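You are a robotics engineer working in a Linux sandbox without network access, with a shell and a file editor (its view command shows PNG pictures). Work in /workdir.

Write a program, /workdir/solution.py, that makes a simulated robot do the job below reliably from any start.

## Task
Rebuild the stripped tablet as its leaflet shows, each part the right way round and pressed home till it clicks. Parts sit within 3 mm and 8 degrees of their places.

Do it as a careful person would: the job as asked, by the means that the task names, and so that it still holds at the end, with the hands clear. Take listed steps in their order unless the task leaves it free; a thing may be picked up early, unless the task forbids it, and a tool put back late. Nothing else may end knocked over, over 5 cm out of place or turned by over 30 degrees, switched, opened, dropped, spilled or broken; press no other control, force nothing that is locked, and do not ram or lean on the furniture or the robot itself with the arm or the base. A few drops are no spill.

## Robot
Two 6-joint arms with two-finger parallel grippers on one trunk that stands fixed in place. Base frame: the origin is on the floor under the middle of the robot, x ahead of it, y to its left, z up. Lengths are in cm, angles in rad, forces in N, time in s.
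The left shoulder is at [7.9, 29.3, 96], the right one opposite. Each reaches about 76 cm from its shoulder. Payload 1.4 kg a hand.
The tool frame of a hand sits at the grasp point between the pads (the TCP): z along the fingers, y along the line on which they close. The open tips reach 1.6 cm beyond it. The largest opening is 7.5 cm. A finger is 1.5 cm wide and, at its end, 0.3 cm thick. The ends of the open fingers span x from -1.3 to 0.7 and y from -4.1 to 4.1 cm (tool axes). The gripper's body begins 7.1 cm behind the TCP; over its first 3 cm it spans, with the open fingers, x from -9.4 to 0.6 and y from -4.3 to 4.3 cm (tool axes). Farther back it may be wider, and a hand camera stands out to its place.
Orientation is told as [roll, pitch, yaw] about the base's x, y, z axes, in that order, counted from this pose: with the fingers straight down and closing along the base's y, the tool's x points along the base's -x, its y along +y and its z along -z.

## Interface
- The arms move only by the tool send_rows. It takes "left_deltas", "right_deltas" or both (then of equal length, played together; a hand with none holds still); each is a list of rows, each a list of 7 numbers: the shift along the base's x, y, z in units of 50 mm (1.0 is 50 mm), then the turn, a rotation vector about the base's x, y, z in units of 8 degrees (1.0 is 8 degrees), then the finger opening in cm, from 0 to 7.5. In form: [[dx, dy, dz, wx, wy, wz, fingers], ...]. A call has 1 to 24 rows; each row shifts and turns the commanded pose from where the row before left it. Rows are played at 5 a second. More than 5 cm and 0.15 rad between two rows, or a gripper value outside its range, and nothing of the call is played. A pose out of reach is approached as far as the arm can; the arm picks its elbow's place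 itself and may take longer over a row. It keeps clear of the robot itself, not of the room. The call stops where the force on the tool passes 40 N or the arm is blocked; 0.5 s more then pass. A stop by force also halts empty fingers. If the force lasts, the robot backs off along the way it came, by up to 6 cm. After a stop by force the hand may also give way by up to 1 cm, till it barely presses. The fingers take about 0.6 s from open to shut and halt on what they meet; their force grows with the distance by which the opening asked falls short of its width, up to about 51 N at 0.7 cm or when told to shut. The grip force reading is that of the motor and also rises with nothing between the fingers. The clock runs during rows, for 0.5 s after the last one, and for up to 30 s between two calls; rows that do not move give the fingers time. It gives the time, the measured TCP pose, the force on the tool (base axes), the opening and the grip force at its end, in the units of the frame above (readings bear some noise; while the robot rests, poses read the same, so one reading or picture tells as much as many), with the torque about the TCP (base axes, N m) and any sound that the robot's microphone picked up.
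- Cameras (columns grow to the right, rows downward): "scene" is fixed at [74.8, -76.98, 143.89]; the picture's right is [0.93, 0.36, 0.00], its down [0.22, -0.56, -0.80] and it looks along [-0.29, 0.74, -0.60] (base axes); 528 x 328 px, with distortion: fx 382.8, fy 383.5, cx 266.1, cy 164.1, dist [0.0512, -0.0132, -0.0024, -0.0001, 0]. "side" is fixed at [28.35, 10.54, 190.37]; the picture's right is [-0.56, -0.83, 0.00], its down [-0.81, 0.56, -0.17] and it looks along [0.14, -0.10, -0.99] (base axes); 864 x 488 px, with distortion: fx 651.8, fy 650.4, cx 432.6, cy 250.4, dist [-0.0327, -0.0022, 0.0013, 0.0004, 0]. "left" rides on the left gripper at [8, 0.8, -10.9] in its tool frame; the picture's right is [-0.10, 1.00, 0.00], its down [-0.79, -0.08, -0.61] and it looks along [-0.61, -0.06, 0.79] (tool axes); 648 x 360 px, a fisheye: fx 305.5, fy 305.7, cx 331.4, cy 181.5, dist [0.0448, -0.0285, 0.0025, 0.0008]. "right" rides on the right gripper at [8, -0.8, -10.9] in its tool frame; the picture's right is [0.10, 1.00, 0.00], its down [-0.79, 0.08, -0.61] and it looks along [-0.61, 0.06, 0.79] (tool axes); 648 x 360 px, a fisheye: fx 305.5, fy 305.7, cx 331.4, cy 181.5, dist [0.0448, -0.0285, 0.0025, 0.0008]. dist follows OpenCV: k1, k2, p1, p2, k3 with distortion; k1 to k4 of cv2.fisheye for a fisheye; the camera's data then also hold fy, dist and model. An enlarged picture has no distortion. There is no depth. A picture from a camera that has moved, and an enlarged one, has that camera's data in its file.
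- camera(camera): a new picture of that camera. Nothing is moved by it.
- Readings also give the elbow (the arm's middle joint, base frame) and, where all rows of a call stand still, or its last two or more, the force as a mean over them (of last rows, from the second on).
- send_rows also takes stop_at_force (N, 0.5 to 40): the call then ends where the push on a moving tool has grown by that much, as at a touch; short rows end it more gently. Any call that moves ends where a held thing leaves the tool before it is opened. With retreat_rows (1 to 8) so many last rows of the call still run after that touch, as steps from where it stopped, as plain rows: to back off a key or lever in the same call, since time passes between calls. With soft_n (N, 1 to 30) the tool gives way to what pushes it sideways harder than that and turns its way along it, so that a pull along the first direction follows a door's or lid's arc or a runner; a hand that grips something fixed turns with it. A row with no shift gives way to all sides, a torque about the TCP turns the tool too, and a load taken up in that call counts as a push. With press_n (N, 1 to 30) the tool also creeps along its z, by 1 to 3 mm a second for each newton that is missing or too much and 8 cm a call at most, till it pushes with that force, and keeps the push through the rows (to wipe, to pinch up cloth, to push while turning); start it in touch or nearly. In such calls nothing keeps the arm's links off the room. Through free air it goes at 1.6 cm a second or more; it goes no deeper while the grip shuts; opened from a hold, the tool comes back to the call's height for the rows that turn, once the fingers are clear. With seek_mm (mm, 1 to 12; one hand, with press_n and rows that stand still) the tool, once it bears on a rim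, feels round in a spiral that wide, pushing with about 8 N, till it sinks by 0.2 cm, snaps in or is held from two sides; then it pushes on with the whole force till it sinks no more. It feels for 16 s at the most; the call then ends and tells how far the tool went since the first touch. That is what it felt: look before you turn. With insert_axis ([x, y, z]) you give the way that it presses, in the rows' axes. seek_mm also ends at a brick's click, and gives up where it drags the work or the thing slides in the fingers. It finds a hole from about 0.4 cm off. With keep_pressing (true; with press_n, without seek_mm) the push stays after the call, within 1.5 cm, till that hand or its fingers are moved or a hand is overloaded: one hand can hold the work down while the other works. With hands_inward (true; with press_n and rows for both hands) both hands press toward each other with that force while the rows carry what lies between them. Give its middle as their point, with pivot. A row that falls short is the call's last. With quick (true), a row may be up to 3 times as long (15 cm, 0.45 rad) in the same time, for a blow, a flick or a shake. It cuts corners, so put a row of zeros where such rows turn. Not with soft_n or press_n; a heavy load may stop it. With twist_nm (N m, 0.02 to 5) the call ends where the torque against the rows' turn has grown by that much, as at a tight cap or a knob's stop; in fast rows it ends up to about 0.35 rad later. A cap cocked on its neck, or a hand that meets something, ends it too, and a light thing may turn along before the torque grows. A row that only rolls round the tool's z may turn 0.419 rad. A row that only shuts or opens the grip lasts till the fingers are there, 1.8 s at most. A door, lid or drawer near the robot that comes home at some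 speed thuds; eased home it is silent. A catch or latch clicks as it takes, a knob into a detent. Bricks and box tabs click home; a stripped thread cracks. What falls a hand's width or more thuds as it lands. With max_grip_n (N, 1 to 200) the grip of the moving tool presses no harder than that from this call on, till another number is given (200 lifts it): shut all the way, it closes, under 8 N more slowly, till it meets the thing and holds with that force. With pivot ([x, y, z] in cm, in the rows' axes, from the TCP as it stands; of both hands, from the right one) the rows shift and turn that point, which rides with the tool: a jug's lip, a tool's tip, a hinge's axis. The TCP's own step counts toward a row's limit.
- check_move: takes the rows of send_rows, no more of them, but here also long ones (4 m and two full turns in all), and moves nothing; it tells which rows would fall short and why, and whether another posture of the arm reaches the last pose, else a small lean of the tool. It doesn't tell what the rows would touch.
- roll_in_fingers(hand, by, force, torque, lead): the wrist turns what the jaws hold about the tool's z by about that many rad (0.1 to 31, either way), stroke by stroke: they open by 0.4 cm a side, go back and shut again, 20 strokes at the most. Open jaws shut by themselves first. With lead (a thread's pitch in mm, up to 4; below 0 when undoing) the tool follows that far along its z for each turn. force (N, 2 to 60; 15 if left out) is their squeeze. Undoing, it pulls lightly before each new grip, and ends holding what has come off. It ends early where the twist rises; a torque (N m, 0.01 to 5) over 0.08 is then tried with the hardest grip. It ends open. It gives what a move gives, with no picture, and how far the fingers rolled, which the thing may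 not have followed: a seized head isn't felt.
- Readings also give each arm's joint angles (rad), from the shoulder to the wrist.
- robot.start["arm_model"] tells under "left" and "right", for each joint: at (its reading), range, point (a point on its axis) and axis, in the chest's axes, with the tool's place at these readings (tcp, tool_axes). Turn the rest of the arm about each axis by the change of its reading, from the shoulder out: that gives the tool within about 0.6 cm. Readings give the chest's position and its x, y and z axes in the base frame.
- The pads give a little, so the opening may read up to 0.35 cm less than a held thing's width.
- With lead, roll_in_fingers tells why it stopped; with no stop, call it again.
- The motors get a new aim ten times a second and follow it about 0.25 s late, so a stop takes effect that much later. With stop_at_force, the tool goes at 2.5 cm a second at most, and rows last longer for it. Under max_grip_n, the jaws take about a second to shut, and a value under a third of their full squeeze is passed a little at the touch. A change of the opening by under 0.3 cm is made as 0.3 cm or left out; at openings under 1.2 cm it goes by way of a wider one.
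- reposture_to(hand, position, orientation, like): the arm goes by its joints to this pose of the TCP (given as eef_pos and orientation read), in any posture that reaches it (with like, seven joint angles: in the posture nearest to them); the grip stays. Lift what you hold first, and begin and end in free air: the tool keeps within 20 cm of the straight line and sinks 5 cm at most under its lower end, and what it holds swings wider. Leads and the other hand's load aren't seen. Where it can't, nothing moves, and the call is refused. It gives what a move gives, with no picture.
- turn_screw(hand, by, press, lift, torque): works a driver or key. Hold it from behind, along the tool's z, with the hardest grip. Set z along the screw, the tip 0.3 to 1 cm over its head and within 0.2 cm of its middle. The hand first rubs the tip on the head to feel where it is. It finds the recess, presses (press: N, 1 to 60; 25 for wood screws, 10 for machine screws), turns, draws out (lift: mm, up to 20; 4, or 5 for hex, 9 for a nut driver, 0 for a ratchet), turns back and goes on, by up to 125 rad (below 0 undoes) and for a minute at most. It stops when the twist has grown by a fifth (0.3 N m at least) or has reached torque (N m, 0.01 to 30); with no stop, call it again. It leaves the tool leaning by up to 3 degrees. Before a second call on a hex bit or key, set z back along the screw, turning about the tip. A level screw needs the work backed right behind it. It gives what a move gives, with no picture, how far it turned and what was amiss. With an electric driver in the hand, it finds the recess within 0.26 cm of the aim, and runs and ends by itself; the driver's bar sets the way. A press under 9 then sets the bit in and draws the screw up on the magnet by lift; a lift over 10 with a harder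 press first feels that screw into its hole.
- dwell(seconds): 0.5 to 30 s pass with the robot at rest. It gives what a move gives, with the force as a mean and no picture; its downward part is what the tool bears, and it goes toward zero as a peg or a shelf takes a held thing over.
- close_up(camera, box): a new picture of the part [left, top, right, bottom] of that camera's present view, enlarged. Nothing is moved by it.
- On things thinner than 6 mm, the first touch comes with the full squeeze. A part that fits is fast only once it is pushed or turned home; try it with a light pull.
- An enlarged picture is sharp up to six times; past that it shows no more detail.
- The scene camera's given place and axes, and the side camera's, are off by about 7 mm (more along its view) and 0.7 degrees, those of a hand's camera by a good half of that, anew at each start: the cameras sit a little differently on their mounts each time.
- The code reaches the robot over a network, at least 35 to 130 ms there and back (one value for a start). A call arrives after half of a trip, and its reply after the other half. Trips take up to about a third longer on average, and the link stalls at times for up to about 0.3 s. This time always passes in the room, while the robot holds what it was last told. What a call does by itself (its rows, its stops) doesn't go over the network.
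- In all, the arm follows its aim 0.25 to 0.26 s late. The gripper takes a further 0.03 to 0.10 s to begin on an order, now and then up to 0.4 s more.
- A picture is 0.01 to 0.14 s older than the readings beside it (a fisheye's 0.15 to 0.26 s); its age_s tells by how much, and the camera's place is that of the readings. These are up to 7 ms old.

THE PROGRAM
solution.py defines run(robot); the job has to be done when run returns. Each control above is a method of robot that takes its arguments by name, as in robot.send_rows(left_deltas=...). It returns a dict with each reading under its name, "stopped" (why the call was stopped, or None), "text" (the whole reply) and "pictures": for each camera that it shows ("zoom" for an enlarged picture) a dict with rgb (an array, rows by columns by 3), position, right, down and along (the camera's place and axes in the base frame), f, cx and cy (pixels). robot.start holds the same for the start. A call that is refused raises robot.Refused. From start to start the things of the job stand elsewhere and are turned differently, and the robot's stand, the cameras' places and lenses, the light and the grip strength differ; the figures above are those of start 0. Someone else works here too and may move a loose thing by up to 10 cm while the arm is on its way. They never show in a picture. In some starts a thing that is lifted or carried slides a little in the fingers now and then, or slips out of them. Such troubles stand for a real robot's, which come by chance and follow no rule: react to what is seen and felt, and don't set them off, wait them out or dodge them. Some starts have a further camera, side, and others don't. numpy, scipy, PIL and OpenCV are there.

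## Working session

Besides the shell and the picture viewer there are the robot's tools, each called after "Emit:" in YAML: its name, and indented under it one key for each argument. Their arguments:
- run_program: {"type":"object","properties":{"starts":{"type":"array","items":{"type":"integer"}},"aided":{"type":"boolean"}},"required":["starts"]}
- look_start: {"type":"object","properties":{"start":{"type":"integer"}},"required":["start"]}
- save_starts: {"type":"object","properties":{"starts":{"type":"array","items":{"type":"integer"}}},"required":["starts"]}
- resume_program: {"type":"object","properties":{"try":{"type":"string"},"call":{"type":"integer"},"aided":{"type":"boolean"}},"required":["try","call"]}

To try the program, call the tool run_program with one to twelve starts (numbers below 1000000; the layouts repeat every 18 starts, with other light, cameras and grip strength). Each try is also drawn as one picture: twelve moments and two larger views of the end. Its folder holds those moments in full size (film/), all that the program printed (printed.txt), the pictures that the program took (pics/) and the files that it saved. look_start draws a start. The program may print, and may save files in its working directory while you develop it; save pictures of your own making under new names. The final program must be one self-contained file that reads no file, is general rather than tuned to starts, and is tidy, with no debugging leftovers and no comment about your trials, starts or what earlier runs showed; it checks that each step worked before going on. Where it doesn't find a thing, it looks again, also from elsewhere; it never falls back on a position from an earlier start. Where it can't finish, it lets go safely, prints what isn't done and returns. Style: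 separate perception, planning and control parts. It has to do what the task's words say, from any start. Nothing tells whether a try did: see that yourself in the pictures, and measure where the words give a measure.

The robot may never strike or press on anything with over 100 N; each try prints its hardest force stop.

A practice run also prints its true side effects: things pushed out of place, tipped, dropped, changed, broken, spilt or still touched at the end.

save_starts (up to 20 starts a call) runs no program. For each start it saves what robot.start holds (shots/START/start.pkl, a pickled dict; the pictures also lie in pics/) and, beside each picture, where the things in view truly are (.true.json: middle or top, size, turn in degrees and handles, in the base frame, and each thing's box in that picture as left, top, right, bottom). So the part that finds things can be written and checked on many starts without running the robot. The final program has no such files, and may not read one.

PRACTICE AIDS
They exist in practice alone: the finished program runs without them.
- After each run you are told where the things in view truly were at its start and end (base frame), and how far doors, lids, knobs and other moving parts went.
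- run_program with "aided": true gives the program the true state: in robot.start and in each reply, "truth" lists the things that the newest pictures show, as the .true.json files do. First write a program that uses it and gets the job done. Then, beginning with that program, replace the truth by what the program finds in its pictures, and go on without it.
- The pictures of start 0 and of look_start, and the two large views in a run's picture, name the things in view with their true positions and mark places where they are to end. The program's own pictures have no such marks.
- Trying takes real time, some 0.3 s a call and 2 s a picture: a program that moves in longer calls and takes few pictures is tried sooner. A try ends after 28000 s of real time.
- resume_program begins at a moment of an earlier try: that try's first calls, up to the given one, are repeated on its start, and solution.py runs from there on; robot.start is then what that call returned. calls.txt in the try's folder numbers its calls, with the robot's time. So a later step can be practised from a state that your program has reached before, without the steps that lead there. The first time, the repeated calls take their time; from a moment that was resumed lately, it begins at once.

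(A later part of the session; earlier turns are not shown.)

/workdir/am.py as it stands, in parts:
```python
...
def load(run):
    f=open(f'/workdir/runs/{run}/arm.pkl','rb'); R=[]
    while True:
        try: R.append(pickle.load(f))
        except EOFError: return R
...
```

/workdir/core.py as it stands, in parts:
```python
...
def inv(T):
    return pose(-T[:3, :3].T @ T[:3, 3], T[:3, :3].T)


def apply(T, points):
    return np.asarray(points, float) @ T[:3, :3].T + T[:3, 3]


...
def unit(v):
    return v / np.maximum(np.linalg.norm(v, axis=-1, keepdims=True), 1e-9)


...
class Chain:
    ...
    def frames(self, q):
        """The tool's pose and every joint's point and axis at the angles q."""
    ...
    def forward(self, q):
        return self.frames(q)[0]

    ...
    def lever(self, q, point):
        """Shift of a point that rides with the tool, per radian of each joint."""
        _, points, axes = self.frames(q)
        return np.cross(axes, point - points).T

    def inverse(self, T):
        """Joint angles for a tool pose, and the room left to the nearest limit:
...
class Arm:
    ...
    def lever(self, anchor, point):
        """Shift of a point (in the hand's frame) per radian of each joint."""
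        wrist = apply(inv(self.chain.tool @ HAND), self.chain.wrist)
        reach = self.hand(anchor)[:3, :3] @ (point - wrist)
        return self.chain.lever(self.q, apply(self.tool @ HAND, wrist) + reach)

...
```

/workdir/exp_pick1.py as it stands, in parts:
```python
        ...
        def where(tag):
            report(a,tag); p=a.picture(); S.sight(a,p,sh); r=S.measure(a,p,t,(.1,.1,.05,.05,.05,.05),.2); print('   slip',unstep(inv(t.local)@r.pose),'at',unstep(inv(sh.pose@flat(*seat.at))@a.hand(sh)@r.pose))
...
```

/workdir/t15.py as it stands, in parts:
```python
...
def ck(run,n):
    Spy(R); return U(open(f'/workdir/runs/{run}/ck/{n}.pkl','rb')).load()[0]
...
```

```bash
cd /workdir && cat src/50_skills.py
```

```text
Tolerance = namedtuple("Tolerance", "along across height tilt yaw")     # across is the way the fingers close
WIDE_VIEW = [150, 0, 510, 220]
PARKING = 26, 48, 96            # x, distance from the middle, z


class Skills:
    """What the hands can do with a thing, each under the eye of their cameras."""

    def __init__(self, robot):
        self.scene = Scene()
        self.arms = [Arm(robot, side) for side in ("left", "right")]
        self.planner = Planner(self.scene, self.arms)
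        self.watcher = None     # a hand that looks on while the other works

    @property
    def shell(self):
        return self.scene.bases["shell"].anchor

    # -- getting about

    def park(self, arm):
        x, y, z = PARKING
        y *= np.sign(arm.chain.points[0, 1])
        above = lifted(arm.tool, np.clip(86 - arm.tool[2, 3], 0, 8))
        arm.travel(arm.chain.solve(above), arm.chain.solve(pose((x, y, z), leaning(np.sign(y) * 0.7, 0))))
        arm.parked = True

    def go(self, arm, hand, anchor, opening, load=0.0):
        """Take the hand to a pose, low over whatever is on the way; `load` hangs below the fingertips."""
        for other in self.arms:
            if other is not arm and other is not self.watcher and not other.parked:
                self.park(other)
        if abs(opening - arm.opening) > 0.3 and arm.hand(anchor)[2, 3] < MAT_TOP + 1.6:
            arm.sink(arm.hand(anchor)[2, 3] - MAT_TOP - 2.0)
        arm.opening = opening
        here, arm.parked = arm.hand(anchor), False
        if apart(here, hand) > 2.5 or np.linalg.norm(rotvec(inv(here) @ hand)) > 0.3:
            way = np.linspace(here[:2, 3], hand[:2, 3], 12)
            tops = [t.pose[2, 3] + t.model.high[2] for t in self.scene.lying()
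                    if np.linalg.norm(way - t.pose[:2, 3], axis=1).min() < 16]
            height = max(tops + [MAT_TOP + 1.2]) + 2.6 + load
            ends = [lifted(T, max(0, height - T[2, 3])) for T in (here, hand)]
            arm.travel(*(arm.belief.joints(T, anchor) for T in ends))
            if hand[2, 3] > height - 0.3:
                return
        elif hand[2, 3] > here[2, 3] + 1:
            return arm.travel(*(arm.belief.joints(T, anchor) for T in (lifted(here, hand[2, 3] - here[2, 3]), hand)))
        self.glide(arm, hand, anchor)

    def glide(self, arm, hand, anchor):
        tool = arm.belief.tool(hand, anchor)
        if arm.chain.inverse(tool)[1] < 0.15:
            raise Setback("out of reach")
        arm.glide(arm.chain.solve(tool))

    def servo(self, arm, anchor, look, target, point, tolerance, hover=0.0, tries=14):
        """Look and step till a point of the hand (in its own frame) is where target() wants it.
        With `hover` it ends that much higher, on the arc along which the shoulder will lower it."""
        gain, last = np.ones(6), np.zeros(6)
        for count in range(tries + 1):
            look()
            tool = arm.belief.tool(target(), anchor, q=arm.q)
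            if arm.chain.inverse(tool)[1] < 0.15:
                raise Setback("out of reach")
            goal, lever = arm.chain.solve(tool), arm.lever(anchor, point)
            spin = arm.chain.jacobian(arm.q)[3:]
            if np.linalg.norm(np.r_[lever[:2], 8 * spin] @ (goal - arm.q)) > (2.8 if hover else 1.2):
                raise Setback("the work is not where it was")
            across = unit(arm.tool[:3, 1] * (1, 1, 0))
            shift = lever - np.outer(lever[:, 1] / lever[2, 1], lever[2]) * (hover > 0)
            weights = np.vstack([np.cross(across, (0, 0, 1)) @ shift / tolerance.along, across @ shift / tolerance.across,
                                 spin[:2] / tolerance.tilt, spin[2] / tolerance.yaw])
            error, excess = weights @ (goal - arm.q), lever[2] @ (arm.q - goal) - hover
            LOG("      servo", (error * (tolerance.along, tolerance.across, tolerance.tilt, tolerance.tilt, tolerance.yaw)).round(3), "z %.2f" % excess, "|e| %.1f" % np.linalg.norm(error))  # DEV
            level = abs(excess) < tolerance.height * (1 + 0.04 * count)
            if np.linalg.norm(error) < 1.2 + 0.05 * count and level or count == tries:
                return
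            steps, wrist = np.zeros(6), weights[:, 3:]
            steps[3:] = np.linalg.solve(wrist.T @ wrist + 100 * np.eye(3), wrist.T @ error)
            if np.linalg.norm(error - weights @ steps) > 0.9 + 0.04 * count or abs(excess) > 1.5:
                goal[1] += hover / lever[2, 1]
                arm.glide(goal)
                gain, last = np.ones(6), np.zeros(6)
            elif not level:
                arm.sink(excess)
            else:
                stuck = (steps * last > 0) & (np.abs(steps) > 0.6 * np.abs(last))
                gain, last = np.where(stuck, np.minimum(1.6 * gain, 3.0), 1.0), steps
                arm.nudge(steps + np.clip((gain - 1) * steps, -0.005, 0.005))

    # -- looking

    def observe(self, arm, thing, reach=3.0):
        """Take a picture and update where a lying thing is, and the hand with it."""
        picture = arm.picture()
        level = self.scene.sight(arm, picture, thing.anchor, [thing], reach) and thing.firm
        height, tilt = (0.03, 0.006) if level else (0.3, 0.04)
        best = None
        for slack, spin in ((0.35, 0.1), (1.2, 0.3)):
            result = self.scene.measure(arm, picture, thing, thing.local, (slack, slack, height, tilt, tilt, spin), slack)
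            best = result if best is None or result.score > best.score else best
            if best.score > 0.7:
                break
        if best.score < 0.6:
            thing.lost = True
            found = self.scene.hunt(picture, arm.camera(thing.anchor), thing, thing.pose[:3, 3], 4.0)
            if found and found[0][0] > max(0.5, best.score + 0.05):
                return thing.rest(thing.anchor, found[0][1], False)
            if best.score < 0.45:
                raise Setback(f"the {thing.kind} is not where it was")
        thing.local, thing.lost = levelled(best.pose, thing.local[2, 3]) if level else best.pose, False

    def inspect(self, arm, thing):
        """Take a picture and update where the hand is, and a held thing in it."""
        self.check_grip(arm, thing)
        picture = arm.picture()
        self.scene.sight(arm, picture, thing.anchor, reach=4.0 * (thing.kind != "cover"))
        result = self.scene.measure(arm, picture, thing, thing.grasped, (0.08, 0.08, 0.02, 0.02, 0.02, 0.04), 0.2)
        if result.score < 0.6 or misfit(thing.model, result.pose, thing.grasped) > 0.12:
            loose = self.scene.measure(arm, picture, thing, thing.grasped, (0.5, 0.5, 0.15, 0.15, 0.15, 0.1), 0.9)
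            if loose.score > max(0.45, result.score + 0.03):
                LOG("   SLID", unstep(inv(thing.grasped) @ loose.pose))  # DEV
                result, thing.grasped = loose, loose.pose
        if result.score > 0.45:
            thing.local = result.pose

    def watch(self, arm, thing):
        """The other hand's view of a thing that hides the shell from the hand that holds it."""
        eye, picture = self.watcher, self.watcher.picture(WIDE_VIEW)
        held = thing.holder is arm
        expected = inv(self.shell.pose) @ arm.hand(self.shell) @ thing.local if held else thing.local
        result = max((self.scene.measure(eye, picture, thing, expected, (1, 1, 0.5, 0.05, 0.05, 0.05), slack)
                      for slack in (0.4, 1.5)), key=lambda r: r.score)
        if result.score < 0.4:
            raise Setback(f"the {thing.kind} does not show")
        if held:
            noise = np.diag(np.repeat([0.01, 0.001], 3) ** 2)
            arm.belief.note(arm.q, self.shell, self.shell.pose @ result.pose @ inv(thing.local), noise)
        else:
            thing.local = result.pose

    def check_grip(self, arm, thing):
        if arm.width < min(HANDLING[thing.kind].size or thing.model.size[:2]) - 0.55:
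            thing.rest(thing.anchor, levelled(arm.hand(thing.anchor) @ thing.local, MAT_TOP), False)
            thing.lost = True
            raise Setback(f"the {thing.kind} is not in the fingers")

    def look_at(self, point, anchor, distance, view=CLOSE_VIEW, **choice):
        """Take a hand to where it sees a point. Returns the arm, its picture and whether the anchor showed."""
        vantage = self.planner.vantage(point, anchor, distance, **choice)
        if vantage is None:
            raise Setback("nowhere to look from")
        arm, hand = vantage
        self.go(arm, hand, anchor, OPEN)
        picture = arm.picture(view)
        return arm, picture, self.scene.sight(arm, picture, anchor, reach=11.0)

    # -- handling

    def pick(self, hold, thing):
        """Close the fingers on a thing, and find how it sits in them."""
        arm, grip, anchor = hold.arm, hold.grip, thing.anchor
        low, high = HANDLING[thing.kind].tips
        hover, gap = thing.model.high[2] - (low + high) / 2 + 0.45, (hold.opening - grip.width) / 2
        middle = np.array([-FINGER_END / 2, 0, 0])

        def target():
            return thing.pose @ grip.hand

        def look():
            self.observe(arm, thing)

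        self.go(arm, lifted(target(), hover + 3), anchor, hold.opening)
        self.observe(arm, thing, 11.0)
        if misfit(thing.model, thing.pose, hold.pose) > 2.0:
            raise Setback(f"the {thing.kind} has moved")
        self.glide(arm, lifted(target(), hover), anchor)
        tilt = min(0.06, 0.15 / grip.width)
        self.servo(arm, anchor, look, target, middle, Tolerance(0.2, min(0.2, 0.4 * gap), 0.3, tilt, 0.04), hover)
        excess = arm.hand(anchor)[2, 3] - target()[2, 3]
        if thing.model.high[2] < 0.45 and np.median(self.scene.under(thing.model, thing.pose, [thing], 0.5)[:8]) > thing.pose[2, 3] - 0.3:
            arm.sink(excess + 0.35, True)     # a thin part on flat ground is taken with the tips on that ground
        else:
            arm.sink(excess)
            self.servo(arm, anchor, look, target, middle, Tolerance(0.35, 0.25, (high - low) / 2, 2 * tilt, 0.08), tries=5)
        self.close(arm, thing, hold)
        arm.sink(-0.9)
        self.check_grip(arm, thing)

    def close(self, arm, thing, hold):
        arm.fingers(0, max_grip_n=40 if thing.kind == "cover" else 22)
        arm.send([arm.rest()])
        try:
            if abs(arm.width - hold.grip.width + 0.1) > 0.4:
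                raise Setback(f"the fingers missed the {thing.kind}")
            hand = arm.hand(thing.anchor)
            across = unit(hand[:3, 1] * (1, 1, 0))
            centred = pose(across * (across @ (hand[:3, 3] - thing.pose[:3, 3]))) @ thing.pose
            thing.rest(thing.anchor, centred, thing.firm)
            self.observe(arm, thing)
        except Setback:
            arm.fingers(hold.opening)
            arm.sink(-1.5)
            raise
        thing.local = thing.grasped = inv(arm.hand(thing.anchor)) @ thing.pose
        thing.holder = arm
        LOG("   closed w %.2f" % arm.width, "tips at", inv(thing.local)[:3, 3])  # DEV

    def release(self, arm, thing, opening, T, firm):
        arm.send([arm.rest()])
        arm.fingers(opening)
        thing.rest(thing.anchor, T, firm)

    def place(self, hold, thing, anchor, allowed):
        """Put a held thing down at the hold's pose, with no corner farther off than allowed."""
        arm, goal, model = hold.arm, hold.pose, thing.model
        thing.anchor, floor = anchor, apply(goal, model.corners)[:, 2].min()
        tolerance = Tolerance(0.45 * allowed, 0.45 * allowed, 0.2, min(0.05, 0.2 / model.radius), 0.4 * allowed / model.radius)
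        hover = 0.5 + 0.03 * model.radius

        def target():
            return goal @ inv(thing.local)

        def held():
            return arm.hand(anchor) @ thing.local

        def gap():
            return apply(held(), model.corners)[:, 2].min() - floor

        def look():
            self.watch(arm, thing) if self.watcher else self.inspect(arm, thing)

        if self.watcher:
            self.inspect(arm, thing)
        self.go(arm, lifted(target(), hover + 2.5), anchor, 0.0, max(0, HANDLING[thing.kind].tips[1]) + 0.05 * model.radius)
        look()
        self.glide(arm, lifted(target(), hover), anchor)
        for attempt in range(5):
            self.servo(arm, anchor, look, target, thing.local[:3, 3], tolerance, hover)
            for _ in range(3):
                arm.sink(gap() + 0.13 + 1.5 * arm.belief.doubt(arm.q, anchor)[2], True)
                look()
                LOG("   landed", unstep(inv(goal) @ held()), "gap %.2f" % gap())  # DEV
                if gap() < 0.13:
                    break
            if misfit(model, held(), goal) < allowed * (1 + 0.1 * attempt):
                break
            if attempt < 4:
                arm.sink(gap() - hover)
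        self.release(arm, thing, hold.opening, levelled(held(), floor), thing.kind != "cover")
        anchor.jolt(0.1)
        arm.sink(HANDLING[thing.kind].tips[0] - model.high[2] - 0.7)
        self.watch(arm, thing) if self.watcher else self.observe(arm, thing)
        LOG("   lies", unstep(inv(levelled(goal, floor)) @ thing.pose))  # DEV
        return arm

    def touch(self, poke, thing, point, look, precision):
        """Set closed fingers lightly on a point of a thing."""
        arm, anchor = poke.arm, thing.anchor
        offset = pose(-point()) @ poke.hand

        def target():
            return pose(point()) @ offset

        near = apart(arm.hand(anchor), target()) < 2.5
        if near:
            arm.fingers(0)
        self.go(arm, lifted(target(), 0.8 if near else 3.0), anchor, 0.0)
        if not near:
            look()
            self.glide(arm, lifted(target(), 0.8), anchor)
        self.servo(arm, anchor, look, target, poke.tip, Tolerance(precision, precision, 0.45, 0.1, 0.2), 0.8)
        arm.sink(arm.hand(anchor)[2, 3] - target()[2, 3] + 0.35, True)
        return -arm.lever(anchor, poke.tip)[2] / STIFFNESS      # the aim's offset for each newton downwards

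    def press(self, thing, spot, forces, prefer):
        """Push a thing down at a spot in short, ever firmer strokes till it clicks."""
        def point():
            return apply(thing.pose, (*spot, thing.model.height(np.array([spot], float))[0]))

        def look():
            self.scene.sight(poke.arm, poke.arm.picture(), thing.anchor, reach=3.0)

        poke = self.planner.poke(thing, point(), max(forces), prefer)
        if poke is None:
            raise Setback(f"the {thing.kind} is out of reach")
        arm, clicks = poke.arm, poke.arm.clicks
        newton = self.touch(poke, thing, point, look, min(0.3, 0.15 * thing.model.size[:2].min()))
        base = arm.q + arm.lead(SHOULDER)
        arm.ramp(base + 5 * newton, 2)
        for force in forces:
            if arm.clicks > clicks:
                break
            aims = [base + share * newton for share in (0.5 * force, force, force, force, 0.5 * force, 5)]
            arm.send(aims, quick=True)
            LOG("   pushed", force, "lag %.1f" % np.linalg.norm(arm.chain.forward(aims[1])[:3, 3] - arm.tool[:3, 3]), "tip", apply(inv(thing.pose) @ arm.hand(thing.anchor), poke.tip))  # DEV
        arm.ramp(arm.rest(), 2)
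        arm.sink(-1.2)
        thing.anchor.jolt(0.4)
        return arm

    def drag(self, thing, distance=8.0):
        """Slide a thing that no grip can reach towards the robot, under a fingertip."""
        inset = np.array([(x, y, 0) for x in (-1, 0, 1) for y in (-1, 0, 1)]) * np.maximum(thing.model.size / 2 - 1, 0)
        inset[:, 2] = thing.model.height(inset)
        pokes = [(self.planner.poke(thing, apply(thing.pose, spot), 8), spot) for spot in inset]
        pokes = [(poke, spot) for poke, spot in pokes if poke]
        if not pokes:
            raise Setback(f"the {thing.kind} is out of reach")
        poke, spot = min(pokes, key=lambda item: item[0].cost)
        arm, anchor = poke.arm, thing.anchor
        newton = self.touch(poke, thing, lambda: apply(thing.pose, spot), lambda: self.observe(arm, thing), 0.35)
        shift = pose(distance * unit((arm.chain.points[0] - thing.pose[:3, 3]) * (1, 1, 0)))
        arm.ramp(arm.aim + 6 * newton, 3)
        arm.glide(arm.belief.joints(shift @ arm.hand(anchor), anchor), 0.6, 6 * newton)
        arm.ramp(arm.rest(), 2)
        arm.sink(-2.0)
        thing.rest(anchor, shift @ thing.pose, False)
        thing.lost = True
```

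```bash
cd /workdir && cat src/60_job.py; cat dev.py
```

```text
# ============================================================================
# Job
# ============================================================================

SETTLED = 0.11          # a part may be let go when no corner is farther off its seat than this
PRESSABLE = 0.22        # ... and pressed when none is farther off than this
ATTEMPTS = 10


class Job(Skills):
    """The leaflet's steps, each checked before the next is begun."""

    def __init__(self, robot):
        super().__init__(robot)
        self.robot = robot
        self.cameras = [name for name in ("side", "scene") if name in robot.start["pictures"]]
        self.worker = None      # the hand that handled a part last
        self.left, self.trouble = list(SEATS), None

    # -- finding things

    def enlarged(self, camera, overview, centre, radius):
        """A fixed camera's close-up of a place on the mat; None if that is out of its view."""
        square = np.c_[rounded(*centre[:2], 2 * radius, 2 * radius), np.full(4, MAT_TOP + 0.5)]
        uv = np.clip(overview.project(apply(inv(overview.told), square)), 0, overview.shape[::-1])
        if np.ptp(uv, axis=0).min() < 20:
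            return None
        view = np.r_[uv.min(0), uv.max(0)].round().astype(int).tolist()
        return Picture(self.robot.close_up(camera=camera, box=view)["pictures"]["zoom"])

    def locate(self, name, overviews):
        """The pose of the shell, a tray or the cover, from the fixed camera that shows it best."""
        group = [(MODELS[name], np.eye(4))]
        group += [(MODELS[kind], flat(x, y, PEDESTAL)) for kind, x, y in TRAYS.get(name, []) if kind != "battery"]
        height = MAT_TOP + {"shell": SHELL_FLOOR, "cover": 0}.get(name, TRAY_FLOOR)
        yaws = np.radians(np.arange(-180, 180, 5) if name == "cover" else np.arange(-150, -29, 5))
        best, sigma = (0.0, None), (2, 2, 2, 0.03, 0.03, 0.1)
        for camera, overview in overviews.items():
            for _, T in search(overview, overview.told, group, np.array([50, 8, height]), 48, yaws, 2):
                picture = self.enlarged(camera, overview, T[:3, 3], group[0][0].radius + 3)
                for flip in (0, np.pi)[:1 + (name == "cover")] if picture else ():
                    result = fit(picture, group, inv(picture.told) @ T @ flat(0, 0, 0, flip), sigma, slack=1.5)
                    TRACE("locate " + name, None, picture, [(m, result.pose @ P) for m, P in group], [], result)  # DEV
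                    best = max(best, (result.score, levelled(picture.told @ result.pose, height)), key=lambda b: b[0])
                if best[0] > 0.55:
                    return best[1]
        return best[1] if best[0] > 0.35 else None

    def overviews(self):
        return {name: Picture(self.robot.camera(camera=name)["pictures"][name]) for name in self.cameras}

    def survey(self):
        """Find the shell, the trays, the cover and the batteries."""
        for arm in self.arms:
            arm.reposture(arm.tool)
            self.park(arm)
        overviews = self.overviews()
        for name in ("shell", *TRAYS, "cover"):
            T = self.locate(name, overviews)
            if T is None:
                raise Setback(f"the {name} was not found")
            if name == "cover":
                self.scene.add(name, self.shell, inv(self.shell.pose) @ T, False)
            else:
                self.scene.add_base(name, T)
        batteries = [self.scene.add("battery", self.shell) for _ in range(2)]
        for battery in batteries:
            battery.lost = True
        candidates = self.scan(batteries[0], overviews)
        for arm in self.arms:
            self.calibrate(arm)
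        for battery in batteries:
            self.confirm(battery, candidates)

    def scan(self, thing, overviews):
        """Where the fixed cameras' close-ups show things like a lost one, the likeliest first."""
        found = []
        for (camera, overview), x, y in itertools.product(overviews.items(), (-6, 14), (-42, -14, 14, 42)):
            centre = self.shell.pose[:3, 3] + (x, y, 0)
            picture = self.enlarged(camera, overview, centre, 20)
            found += self.scene.hunt(picture, picture.told, thing, centre, 16) if picture else []
        distinct = []
        for _, T in sorted(found, key=lambda item: -item[0]):
            distinct += [T] if all(apart(T, U) > 4.5 for U in distinct) else []
        return distinct

    def calibrate(self, arm):
        """Find where the arm's camera sits relative to its fingertips, and the shell relative to both."""
        pictures, side = [], np.sign(arm.chain.points[0, 1])
        for x, y in ((-5, -4), (-8, -1), (-3, 0), (-6, 2), (0, -4), (-9, -4)):
            vantage = self.planner.vantage(apply(self.shell.pose, (x * side, y, 0)), self.shell, 22, [arm])
            self.go(arm, vantage[1], self.shell, OPEN)
            pictures.append(arm.picture())
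            mount = find_fingertips(pictures, arm.mount, arm.width) if len(pictures) > 2 else None
            if mount is not None:
                LOG("   mount", arm.side, mount[:3, 3] - arm.mount[:3, 3])  # DEV
                arm.mount = mount
                break
        else:
            raise Setback(f"the {arm.side} hand's camera does not show its fingertips")
        if not self.scene.sight(arm, pictures[-1], self.shell, reach=7.0):
            if not self.look_at(self.shell.pose[:3, 3], self.shell, 32, WIDE_VIEW, arms=[arm])[2]:
                raise Setback("the shell does not show to the hand")

    def look_for(self, thing, place, distance, reach):
        """Look for a lost thing round a place with a hand's camera."""
        anchor = self.scene.nearest_anchor(place)
        point = np.r_[place[:2, 3], MAT_TOP + 0.5]
        arm, picture, _ = self.look_at(point, anchor, distance, WIDE_VIEW if reach + thing.model.radius > 11 else CLOSE_VIEW)
        found = self.scene.hunt(picture, arm.camera(anchor), thing, point, reach)
        return found[0] if found else (0.0, None), anchor

    def confirm(self, thing, candidates):
        """Take a close look at likely places of a lost thing, till one of them holds it."""
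        while candidates:
            (quality, T), anchor = self.look_for(thing, candidates.pop(0), 20 + thing.model.radius, 5.0)
            if quality > 0.55:
                LOG("   found", thing.kind, "%.2f" % quality, T[:3, 3], "yaw %.0f tilt %.0f" % (np.degrees(yaw_of(T)), np.degrees(tilt_of(T))))  # DEV
                thing.rest(anchor, T, False)
                return True
        return False

    def find(self, thing):
        """Look for a lost thing where it was, then all round, then over the whole mat."""
        was = thing.pose
        places = [was] + [pose((x, y, 0)) @ was for x, y in ((0, 10), (0, -10), (-9, 0), (9, 0))]
        places += [self.shell.pose @ flat(x, y) for x in (0, 18, -18, 36, -36) for y in (-8, 10)]
        for count, place in enumerate(places):
            if count == 5 and self.confirm(thing, self.scan(thing, self.overviews())[:3]):
                return
            try:
                (_, T), _ = self.look_for(thing, place, 28, 12.0)
            except Setback:
                continue
            if T is not None and self.confirm(thing, [T]):
                return
        raise Setback(f"the {thing.kind} was not found")

    # -- the steps

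    def carry(self, thing, goal, allowed, aside=False):
        """Take a thing one leg of its way to the goal."""
        held = thing.holder and Hold(0, thing.holder, Grip(0, inv(thing.local), thing.holder.width + 0.15), None, None)
        route = self.planner.route(thing, goal, held, aside)
        if route is None:
            return self.put_down(thing) if held else self.drag(thing)
        start, end, anchor, final = route
        LOG("   route", start.arm.side, "cost %.1f + %.1f" % (start.cost, end.cost), "pitch %.0f" % np.degrees(tilt_of(start.grip.hand @ pose(rot=DOWN))), "at", start.grip.hand[:3, 3], "w %.1f open %.1f" % (start.grip.width, end.opening), start.opening, "final" if final else unstep(inv(self.shell.pose) @ end.pose), "tilt %.2f" % tilt_of(end.pose))  # DEV
        if final and thing.kind == "cover":
            self.post_watcher(next(arm for arm in self.arms if arm is not start.arm))
        if not held:
            self.pick(start, thing)
        self.worker = self.place(end, thing, anchor, allowed if final else 0.6)

    def post_watcher(self, eye):
        """Set one hand beside the shell to look on."""
        side = np.sign(eye.chain.points[0, 1])
        if self.watcher is not eye:
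            self.watcher = None
            point = apply(self.shell.pose, (-8 * side, -1, 0))
            if not self.look_at(point, self.shell, 30, WIDE_VIEW, arms=[eye], heading=-1.2 * side)[2]:
                raise Setback("the shell does not show to the hand")
            self.watcher = eye

    def put_down(self, thing):
        """Lay a held thing down right where it is."""
        arm, anchor = thing.holder, thing.anchor
        T = arm.hand(anchor) @ thing.local
        T = lifted(T, self.scene.under(thing.model, T).max() - T[2, 3])
        arm.glide(arm.belief.joints(lifted(T, 0.5) @ inv(thing.local), anchor))
        arm.sink(0.9, True)
        self.release(arm, thing, arm.width + 1.2, T, False)
        arm.sink(-2.0)

    def in_the_way(self, thing):
        """Whether a loose thing lies on the shell or on top of another part."""
        others = [t for t in self.scene.lying([thing]) if t.kind not in TRAYS and t.kind != "battery"]
        skip = [t for t in self.scene.things if t not in others or t.pose[2, 3] > thing.pose[2, 3] - 0.1 and t.kind != "shell"]
        return self.scene.under(thing.model, thing.pose, skip, 0.3).max() > MAT_TOP

    def persist(self, thing, action):
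        """Repeat an action on a thing till it says that it is done, getting over setbacks."""
        for _ in range(ATTEMPTS):
            try:
                if thing.holder:
                    self.check_grip(thing.holder, thing)
                if thing.lost:
                    self.find(thing)
                if action():
                    return True
            except Setback as setback:
                LOG("   SETBACK", setback)  # DEV
                self.trouble = str(setback)
        return False

    def clear_batteries(self):
        """Move batteries that are in the way onto the mat."""
        goal = self.shell.pose @ flat(0, -1.2)
        for battery in [t for t in self.scene.things if t.kind == "battery" and not t.fixed]:
            def clear():
                if battery.holder or self.in_the_way(battery):
                    return self.carry(battery, goal, 0.6, aside=True)
                return True

            LOG("== clear battery", battery.pose[:3, 3])  # DEV
            self.persist(battery, clear)

    def home(self, seat):
        """A seat's pose, as the shell and the main board now lie."""
        frame = self.shell.pose
        if seat.kind in ON_MAIN_BOARD:
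            frame = next(t.pose for t in self.scene.things if t.kind == "main board") @ inv(flat(*SEATS[0].at))
        return frame @ flat(*seat.at)

    def fit_part(self, seat):
        """Bring a part to its seat and press it home. False if that failed."""
        spare = [t for t in self.scene.things if t.kind == seat.kind and not t.fixed]
        thing = min(spare, key=lambda t: apart(t.pose, self.home(seat)) + 100 * t.lost)
        slack = 1.5 if seat.kind in ("heat sink", "ribbon") else 1.0
        spots, tried = HANDLING[seat.kind].spots, []
        for arm in self.arms:
            arm.clicks = 0

        def step_on():
            home = self.home(seat)
            off = np.inf if thing.holder else misfit(thing.model, thing.pose, home)
            if any(arm.clicks for arm in self.arms) and off < 0.45:
                return self.check_seated(thing, seat)
            if off > PRESSABLE * slack * (0.6 if tried else 1) or len(tried) > len(spots):
                tried.clear()
                return self.carry(thing, lifted(home, PROUD), SETTLED * slack)
            if self.watcher:
                self.watcher, thing.firm = None, True
            tried.append(spots[len(tried) % len(spots)])
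            self.worker = self.press(thing, tried[-1], (12, 18, 24, 30, 36), self.worker)
            if not self.worker.clicks and thing.kind != "cover":
                self.observe(self.worker, thing)

        CHECKPOINT(self, "== fit " + seat.kind)  # DEV
        self.trouble = "it did not click home"
        return self.persist(thing, step_on)

    def check_seated(self, thing, seat):
        """After a click, see that the part lies in its seat."""
        thing.rest(self.shell, self.home(seat), True)
        if thing.kind != "cover":
            self.observe(self.worker, thing)
        home = self.home(seat)
        LOG("   DONE", seat.kind, REPORT(self, thing, home))  # DEV
        thing.fixed = misfit(thing.model, thing.pose, home) < 0.3
        if thing.fixed:
            thing.rest(self.shell, levelled(home @ step(0.6 * unstep(inv(home) @ thing.pose)), home[2, 3]), True)
        for arm in self.arms:
            arm.clicks = 0
        return thing.fixed

    def finish(self):
        """Let go of everything and take the hands clear."""
        for arm in self.arms:
            try:
                for thing in [t for t in self.scene.things if t.holder is arm]:
                    self.put_down(thing)
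                if not arm.parked:
                    self.park(arm)
            except Setback as setback:
                print(f"The {arm.side} hand could not be taken clear: {setback}.")

    def run(self):
        try:
            if not self.scene.things:
                self.survey()
            CHECKPOINT(self, "surveyed")  # DEV
            self.clear_batteries()
            while self.left and self.fit_part(self.left[0]):
                del self.left[0]
        except Setback as setback:
            self.trouble = str(setback)
        self.finish()
        if self.left:
            print(f"Not done ({self.trouble}): {', '.join(seat.kind for seat in self.left)}.")
        else:
            print("Done: every part has clicked home.")


def run(robot):
    Job(robot).run()
import core,pickle,time,os,traceback,shutil
from core import *
np.set_printoptions(precision=3,suppress=True,linewidth=200)
N=[0]; SPY=[None]; T0=time.time()
NAMES={'tablet main board':'main board','tablet socket board':'socket board','large shield can':'large can','small shield can':'small can','copper heat sink':'heat sink','tablet ribbon':'ribbon','vibration motor':'motor','tablet speaker':'speaker','tablet battery':'battery'}
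def log(*a):
    s=SPY[0]
    with open('log.txt','a') as f: print('%4d %6.1f'%(s.n,s.clock) if s else '',*a,file=f)
def trace(tag,arm,picture,group,context,result):
    if not hasattr(picture,'n'):
        N[0]+=1; picture.n=N[0]
    key={id(m):k for k,m in MODELS.items()}
    os.makedirs('tr',exist_ok=True)
    f='tr/%04d.pkl'%picture.n
    if not os.path.exists(f):
        pickle.dump(dict(jpg=cv2.imencode('.jpg',picture.rgb.astype(np.uint8),[1,90,cv2.IMWRITE_JPEG_SAMPLING_FACTOR,cv2.IMWRITE_JPEG_SAMPLING_FACTOR_444])[1],f=picture.f,c=picture.c,lens=picture.lens,dist=picture.dist,told=picture.told,mount=arm.mount if arm else None,width=arm.width if arm else None,side=arm.side if arm else None,q=arm.q if arm else None),open(f,'wb'))
    pickle.dump((tag,[(key[id(m)],T) for m,T in group],[(key[id(m)],T) for m,T in context],result.score),open(f,'ab'))
    log('        #%d %s %.2f %d'%(picture.n,tag,result.score,result.count))
def motion(arm,before,aims):
    with open('arm.pkl','ab') as f: pickle.dump((SPY[0].n,arm.side,before,np.array(aims),arm.q,arm.play.copy(),arm.width),f)
def report(job,thing,home):
    s=SPY[0]; txt=str(unstep(inv(home)@thing.pose))
    c=[t for t in s.truth or [] if NAMES.get(t['name'],t['name']).split()[-1] in thing.kind and np.hypot(*(np.array(t['centre'][:2])-home[:2,3]))<2]
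    return txt+' '+' '.join('TRUE %s %s yaw %s tilt %s z %s'%(t['name'],t['centre'],t['yaw'],t['tilt'],t['foot_top_z']) for t in c)
class Spy:
    """counts calls, keeps last truth"""
    def __init__(s,robot): s.r=robot; s.n=0; s.truth=robot.start.get('truth'); s.start=robot.start; s.Refused=robot.Refused; s.clock=0; s.pics=0; SPY[0]=s
    def __getattr__(s,name):
        f=getattr(s.r,name)
        def g(**k):
            s.n+=1; s.pics+=name in('close_up','camera')
            r=f(**k); s.truth=r.get('truth') or s.truth; s.clock=float(r['text'].split('clock:')[1].split()[0]) if 'clock:' in r['text'] else s.clock; s.last=r
            if r.get('stopped'): log('   STOPPED',name,r['stopped'])
            return r
        return g
class P(pickle.Pickler):
    def persistent_id(s,o):
        if isinstance(o,Spy): return 'spy'
        if isinstance(o,Model): return next(k for k,m in MODELS.items() if m is o)
class U(pickle.Unpickler):
    def persistent_load(s,k): return SPY[0] if k=='spy' else MODELS[k]
def checkpoint(job,name):
    os.makedirs('ck',exist_ok=True); s=SPY[0]
    with open('ck/%d.pkl'%s.n,'wb') as f: P(f).dump((job,s.n,N[0]))
    log('CHECKPOINT',s.n,name,'pics %d real %.0fs cpu %.0fs'%(s.pics,time.time()-T0,time.process_time()))
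def main(robot,only=None,resume=None,noside=False,hook=None):
    """only: indexes of SEATS to do; resume: (run, call)"""
    robot=Spy(robot); core.TRACE=trace; core.MOTION=motion; core.LOG=log; core.REPORT=report; core.CHECKPOINT=checkpoint
    shutil.copy('/workdir/core.py','core_used.txt')
    num=int(os.getcwd().split('start')[-1].split('/')[0]) if 'start' in os.getcwd() else -1
    only,resume,noside,hook=(v.get(num) if isinstance(v,dict) else v for v in (only,resume,noside,hook))
    if noside: robot.start['pictures'].pop('side',None)
    try:
        if resume:
            job,robot.n,N[0]=U(open('/workdir/runs/%s/ck/%d.pkl'%resume,'rb')).load()
        else: job=Job(robot)
        if only is not None: job.left=[s for k,s in enumerate(SEATS) if k in only and s in job.left]
        if hook: exec(open('/workdir/'+hook).read(),dict(globals(),job=job,robot=robot))
        else: job.run()
    except Exception:
        log(traceback.format_exc()); print(traceback.format_exc()[-900:])
    print('calls %d pics %d clock %.0f real %.0f cpu %.0f'%(robot.n,robot.pics,robot.clock,time.time()-T0,time.process_time()))
```

```bash
cd /workdir && ls runs | tail -8; ls runs/020_start7 | head; sed -n 1,5p runs/020_start7/calls.txt | cut -c1-250; cat am.py; cat lg.py; python lg.py 020_start7 -s | grep -n -i "modem\|SETBACK\|STOP" | cut -c1-170 | head -30
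```

```text
019_start3
019_start7
020_start10
020_start19
020_start25
020_start28
020_start3
020_start7
arm.pkl
calls.txt
ck
core_used.txt
film
film.png
log.txt
pics
printed.txt
solution.py
1 0.8 s reposture_to
2 5.2 s send_rows
3 6.0 s reposture_to
4 9.4 s send_rows
5 9.4 s camera
"""am.py RUN from to [joint]: per send, in mrad: move, aim-q at the end"""
import pickle,sys,numpy as np
def load(run):
    f=open(f'/workdir/runs/{run}/arm.pkl','rb'); R=[]
    while True:
        try: R.append(pickle.load(f))
        except EOFError: return R
if __name__=='__main__':
    np.set_printoptions(precision=1,suppress=True,linewidth=200,floatmode='fixed')
    for n,side,before,aims,q,play,w in load(sys.argv[1]):
        if int(sys.argv[2])<=n<=int(sys.argv[3]): print(n,side[0],len(aims),'move',1e3*(q-before),'lead',1e3*(aims[-1]-q),'play1',1e3*play[:,1],'w %.2f'%w)
"""lg.py RUN [from [to]] [-v]: compact log"""
import sys,re
a=[x for x in sys.argv[1:] if x[0]!='-']; v='-v' in sys.argv; s='-s' in sys.argv
lo=int(a[1]) if len(a)>1 else 0; hi=int(a[2]) if len(a)>2 else 10**9
run=0; last=None
for l in open(f'/workdir/runs/{a[0]}/log.txt'):
    m=re.match(r'\s*(\d+)\s+([\d.]+)\s+(.*)',l)
    if not m: print(l.rstrip()); continue
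    n=int(m[1]); t=re.sub(r'\s+',' ',m[3]).replace('[ ','[').replace(' ]',']')
    if not lo<=n<=hi: continue
    if t[0]=='#':
        if v and 'hunt' not in t: print('    ',t)
        continue
    if t.startswith('servo') and not (v or s): run+=1; last=t.split('|e|')[1]; continue
    if t.startswith('HEARD') and 'snap' in t: continue
    if run: print('   servo x%d e%s'%(run,last)); run=0
    print(n,t[:170])
47:155 SETBACK the fingers missed the large can
137:380 CHECKPOINT 380 == fit modem pics 152 real 583s cpu 64s
142:393 SETBACK the fingers missed the modem
151:411 SETBACK the work is not where it was
153:413 SETBACK the modem is not where it was
154:480 SETBACK the modem was not found
155:548 SETBACK the modem was not found
156:614 SETBACK the modem was not found
157:676 SETBACK the modem was not found
158:744 SETBACK the modem was not found
159:810 SETBACK the modem was not found
160:874 SETBACK the modem was not found
```

```bash
cd /workdir && python lg.py 020_start7 380 413 -s | cut -c1-200; python am.py 020_start7 380 413; cat runs/020_start7/printed.txt | head -20
```

```text
380 DONE ribbon [-0.007 -0.101 0. 0. 0. 0.005] TRUE tablet ribbon [42.4, 18.0, 75.0] yaw -90.0 tilt 0 z [74.8, 75.2]
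380 CHECKPOINT 380 == fit modem pics 152 real 583s cpu 64s
380 route left cost 4.1 + 0.3 pitch 38 at [-0.08 0. 0.01] w 3.0 open 3.5 5.0 final tilt 0.00
384 servo [-0.036 -0.027 0.017 0.018 0.006] z 0.90 |e| 0.6
386 servo [-0.069 -0.073 0.006 0.008 0.007] z -0.18 |e| 0.6
388 servo [-0.087 -0.107 0. 0.002 0.008] z 0.10 |e| 0.5
393 SETBACK the fingers missed the modem
393 route left cost 4.2 + 0.3 pitch 38 at [-0.08 0. 0.01] w 3.0 open 3.5 5.0 final tilt 0.00
397 servo [0.133 0.004 0.033 0.028 0.] z 2.54 |e| 1.1
399 servo [-0.024 -0.093 0.018 0.015 0.002] z 0.43 |e| 0.7
401 servo [-0.025 -0.11 0.015 0.012 0.003] z 0.09 |e| 0.7
403 servo [-0.059 -0.154 0.006 0.002 0.003] z 0.14 |e| 0.6
405 servo [-0.222 -0.281 0.01 0.007 0.005] z 0.31 |e| 1.3
407 servo [-0.42 -0.435 0.015 0.011 0.003] z 0.43 |e| 2.1
409 servo [-0.802 -0.73 0.025 0.021 0.002] z 0.85 |e| 3.7
411 SETBACK the work is not where it was
411 route left cost 4.3 + 0.3 pitch 38 at [-0.08 0. 0.01] w 3.0 open 3.5 5.0 final tilt 0.00
413 SETBACK the modem is not where it was
381 l 17 move [ 537.0  375.1 -799.3 -132.9 -368.2 -487.8] lead [  5.3   5.0  33.6 -57.4 -21.6 -13.6] play1 [15.5 42.7] w 4.96
383 l 5 move [   0.0   24.7   61.5 -105.8    1.5   -0.8] lead [ -2.7  18.6  42.0 -35.1  -1.3   4.0] play1 [12.0 42.7] w 4.96
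385 l 5 move [  0.0  25.6 -17.3   8.0  -1.0  -1.2] lead [ -3.1   8.3  31.5 -20.6   0.7   2.1] play1 [14.3 42.7] w 4.96
387 l 4 move [  0.0  14.9 -11.0   5.7   0.2   0.5] lead [ -3.1   8.3  25.2 -18.3  -0.6   0.3] play1 [12.2 42.7] w 4.96
389 l 1 move [ 0.0  0.9 -3.7 -2.5  0.4  0.4] lead [ -3.1   7.5  28.9 -15.8  -1.0  -0.1] play1 [10.8 42.7] w 2.21
390 l 1 move [ -0.1   6.4 -14.3   6.8  -1.4  -0.2] lead [ -3.1 -22.3  28.5 -19.3   1.0   1.0] play1 [10.8 42.7] w 2.21
391 l 1 move [ 0.0 -4.0  7.2 -3.5  1.5 -0.1] lead [ -3.1 -18.3  21.3 -15.8  -0.4   1.1] play1 [10.8 42.7] w 5.00
392 l 7 move [ -0.0   2.3 -15.5   3.6  -1.2   1.6] lead [ -3.1 -70.4  29.6 -16.1   0.8  -0.8] play1 [10.8 42.7] w 5.00
393 l 7 move [ -0.5 -34.4 -16.1   5.6  -0.2  -0.0] lead [ -2.6 -63.7  30.2 -18.1  -0.1   0.8] play1 [10.8 42.7] w 5.00
394 l 4 move [  0.0   7.6 -71.2 118.7   4.6   3.6] lead [ -1.3 -69.8  40.9 -12.5  20.7  20.3] play1 [10.8 50.0] w 5.00
396 l 5 move [   0.0  -35.1  117.2 -119.0  -15.0  -15.8] lead [ -2.9  17.0  38.0 -32.0 -18.7 -14.7] play1 [10.8 50.0] w 5.00
398 l 5 move [  0.0  28.3  21.0 -25.0   1.7  -0.0] lead [ -1.4   7.9  51.7 -44.0   0.1   2.1] play1 [10.8 50.0] w 5.00
400 l 4 move [  0.0  10.2 -14.5   8.9  -0.2  -0.1] lead [ -3.1   6.8  30.2 -23.7  -0.1   0.9] play1 [ 9.8 50.0] w 5.00
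402 l 5 move [ 0.0 17.4 -8.3  4.3  0.2  0.6] lead [ -3.1   6.9  24.0 -19.1  -0.5   0.3] play1 [ 8.8 50.0] w 5.00
404 l 3 move [  0.0   6.2 -17.6   4.8  -0.1  -0.3] lead [ -3.1   4.2  33.3 -19.6  -0.3   1.2] play1 [ 8.1 50.0] w 5.00
406 l 3 move [  0.0  16.3 -35.0  12.5   0.0   0.5] lead [ -3.1  -3.9  50.7 -27.3  -0.4   0.3] play1 [ 7.2 50.0] w 5.00
408 l 4 move [  0.0  18.9 -47.4  13.3   0.6   0.0] lead [ -3.1  -5.0  63.1 -28.1  -1.0   0.8] play1 [ 6.7 50.0] w 5.00
410 l 5 move [  0.0  13.7 -33.3   9.2  -0.4   0.7] lead [ -3.1   6.9  49.0 -23.9   0.1   0.1] play1 [ 6.3 50.0] w 5.00
412 l 9 move [   0.0 -103.9   49.2   44.3   -1.0   -1.3] lead [ -1.6 -36.4  38.8  -5.0   2.0   3.5] play1 [ 6.5 50.0] w 5.00
Not done (the modem was not found): modem, selfie camera, rear camera, motor, headphone socket, antenna, antenna, speaker, speaker, battery, battery, cover.
calls 875 pics 445 clock 1624 real 1941 cpu 699
```

```bash
cd /workdir && cat > t19.py <<'E'
import sys,pickle,numpy as np,core,am
from core import *
from t15 import ck
np.set_printoptions(precision=2,suppress=True,linewidth=200,floatmode='fixed')
run=sys.argv[1]; import glob
n0=sorted(int(f.split('/')[-1][:-4]) for f in glob.glob(f'runs/{run}/ck/*.pkl'))[0]
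job=ck(run,n0); job=job[0] if isinstance(job,tuple) else job
ch={a.side:a.chain for a in job.arms}
for n,side,before,aims,q,play,w in am.load(run):
    if not int(sys.argv[2])<=n<=int(sys.argv[3]) or len(aims)<4: continue
    mv=q-before; last=aims[-2]-aims[-4]
    if (np.abs(mv[1:4])>0.04).all():
        d=np.sign(mv); exp=np.where(d>0,[.01,.025,.015,.019,.019,.014],-np.array([.01,.04,.015,.019,.019,.014]))
        dq=(aims[-1]-q)-exp; dq[[0,4,5]]=0
        c=ch[side]; T=c.forward(q); wr=apply(T@inv(c.tool),c.wrist)
        _,pts,ax=c.frames(q); L=c.lever(q,pts[3]); rad=unit(pts[3]-pts[1])
        print(n,side[0],'dq',1e3*dq[1:4],'radial %.2f'%(rad@L[:,1:3]@dq[1:3]),'room %.1f'%c.inverse(T)[1])
E
cat t15.py | head -20; python t19.py 020_start7 0 415 | tail -60
```

```text
from dev import *
import sys
class R: start={}; Refused=Exception
def ck(run,n):
    Spy(R); return U(open(f'/workdir/runs/{run}/ck/{n}.pkl','rb')).load()[0]
if __name__=='__main__':
    job=ck(sys.argv[1],int(sys.argv[2])); b=job.arms[0].belief
    ids={}
    for (q,t,a,_,_),e,c in b.sightings[:44]: print(t,ids.setdefault(id(a),len(ids)),q.round(2),e,np.sqrt(np.diag(c))[:3]) if t%2 else 0
27 l dq [ 2.15 -5.95  4.79] radial 0.11 room 6.8
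29 l dq [-2.66 -7.30  0.66] radial 0.12 room 6.2
31 l dq [-2.43 -7.87 -2.32] radial 0.12 room 5.8
33 l dq [16.43  3.15 -3.75] radial -0.06 room 2.8
34 r dq [ 14.48 -24.01  44.82] radial 0.18 room 2.2
38 r dq [-2.27  2.15 -5.26] radial -0.02 room 4.9
40 r dq [ 5.99  1.14 -1.64] radial -0.02 room 6.0
43 l dq [-0.39 -3.16 -7.90] radial 0.04 room 5.4
45 l dq [-0.29  0.51 -6.22] radial -0.00 room 1.9
82 l dq [  4.28 -11.93   2.91] radial 0.10 room 2.5
94 l dq [15.92  5.89 -6.41] radial -0.10 room 2.8
96 r dq [-0.68 -5.40 -1.25] radial 0.08 room 6.6
124 r dq [15.17 -2.25  3.32] radial 0.04 room 2.9
137 l dq [-0.13 -4.01 -4.52] radial 0.05 room 5.5
236 l dq [-2.93  3.66 -6.25] radial -0.03 room 2.1
259 l dq [-2.16  8.28 -4.44] radial -0.09 room 5.1
282 l dq [-13.51  26.71 -19.22] radial -0.22 room 2.7
307 l dq [-3.16 10.79 -4.95] radial -0.15 room 6.1
310 l dq [-5.44  9.11 -1.35] radial -0.13 room 6.6
323 l dq [-10.80  17.47 -15.86] radial -0.20 room 5.5
334 l dq [10.49 11.56 -5.95] radial -0.20 room 2.9
335 r dq [ 1.74 -6.27  5.04] radial 0.11 room 12.7
347 r dq [ 1.81 -0.93 -1.49] radial 0.01 room 1.6
368 r dq [18.25 -0.33  0.86] radial 0.01 room 2.9
369 l dq [ -8.91  10.44 -10.10] radial -0.15 room 5.4
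381 l dq [-20.02  48.56 -38.45] radial -0.23 room 0.9
412 l dq [  3.60  23.78 -24.04] radial -0.10 room 0.7
415 l dq [10.69 10.04 -5.44] radial -0.18 room 2.9
```

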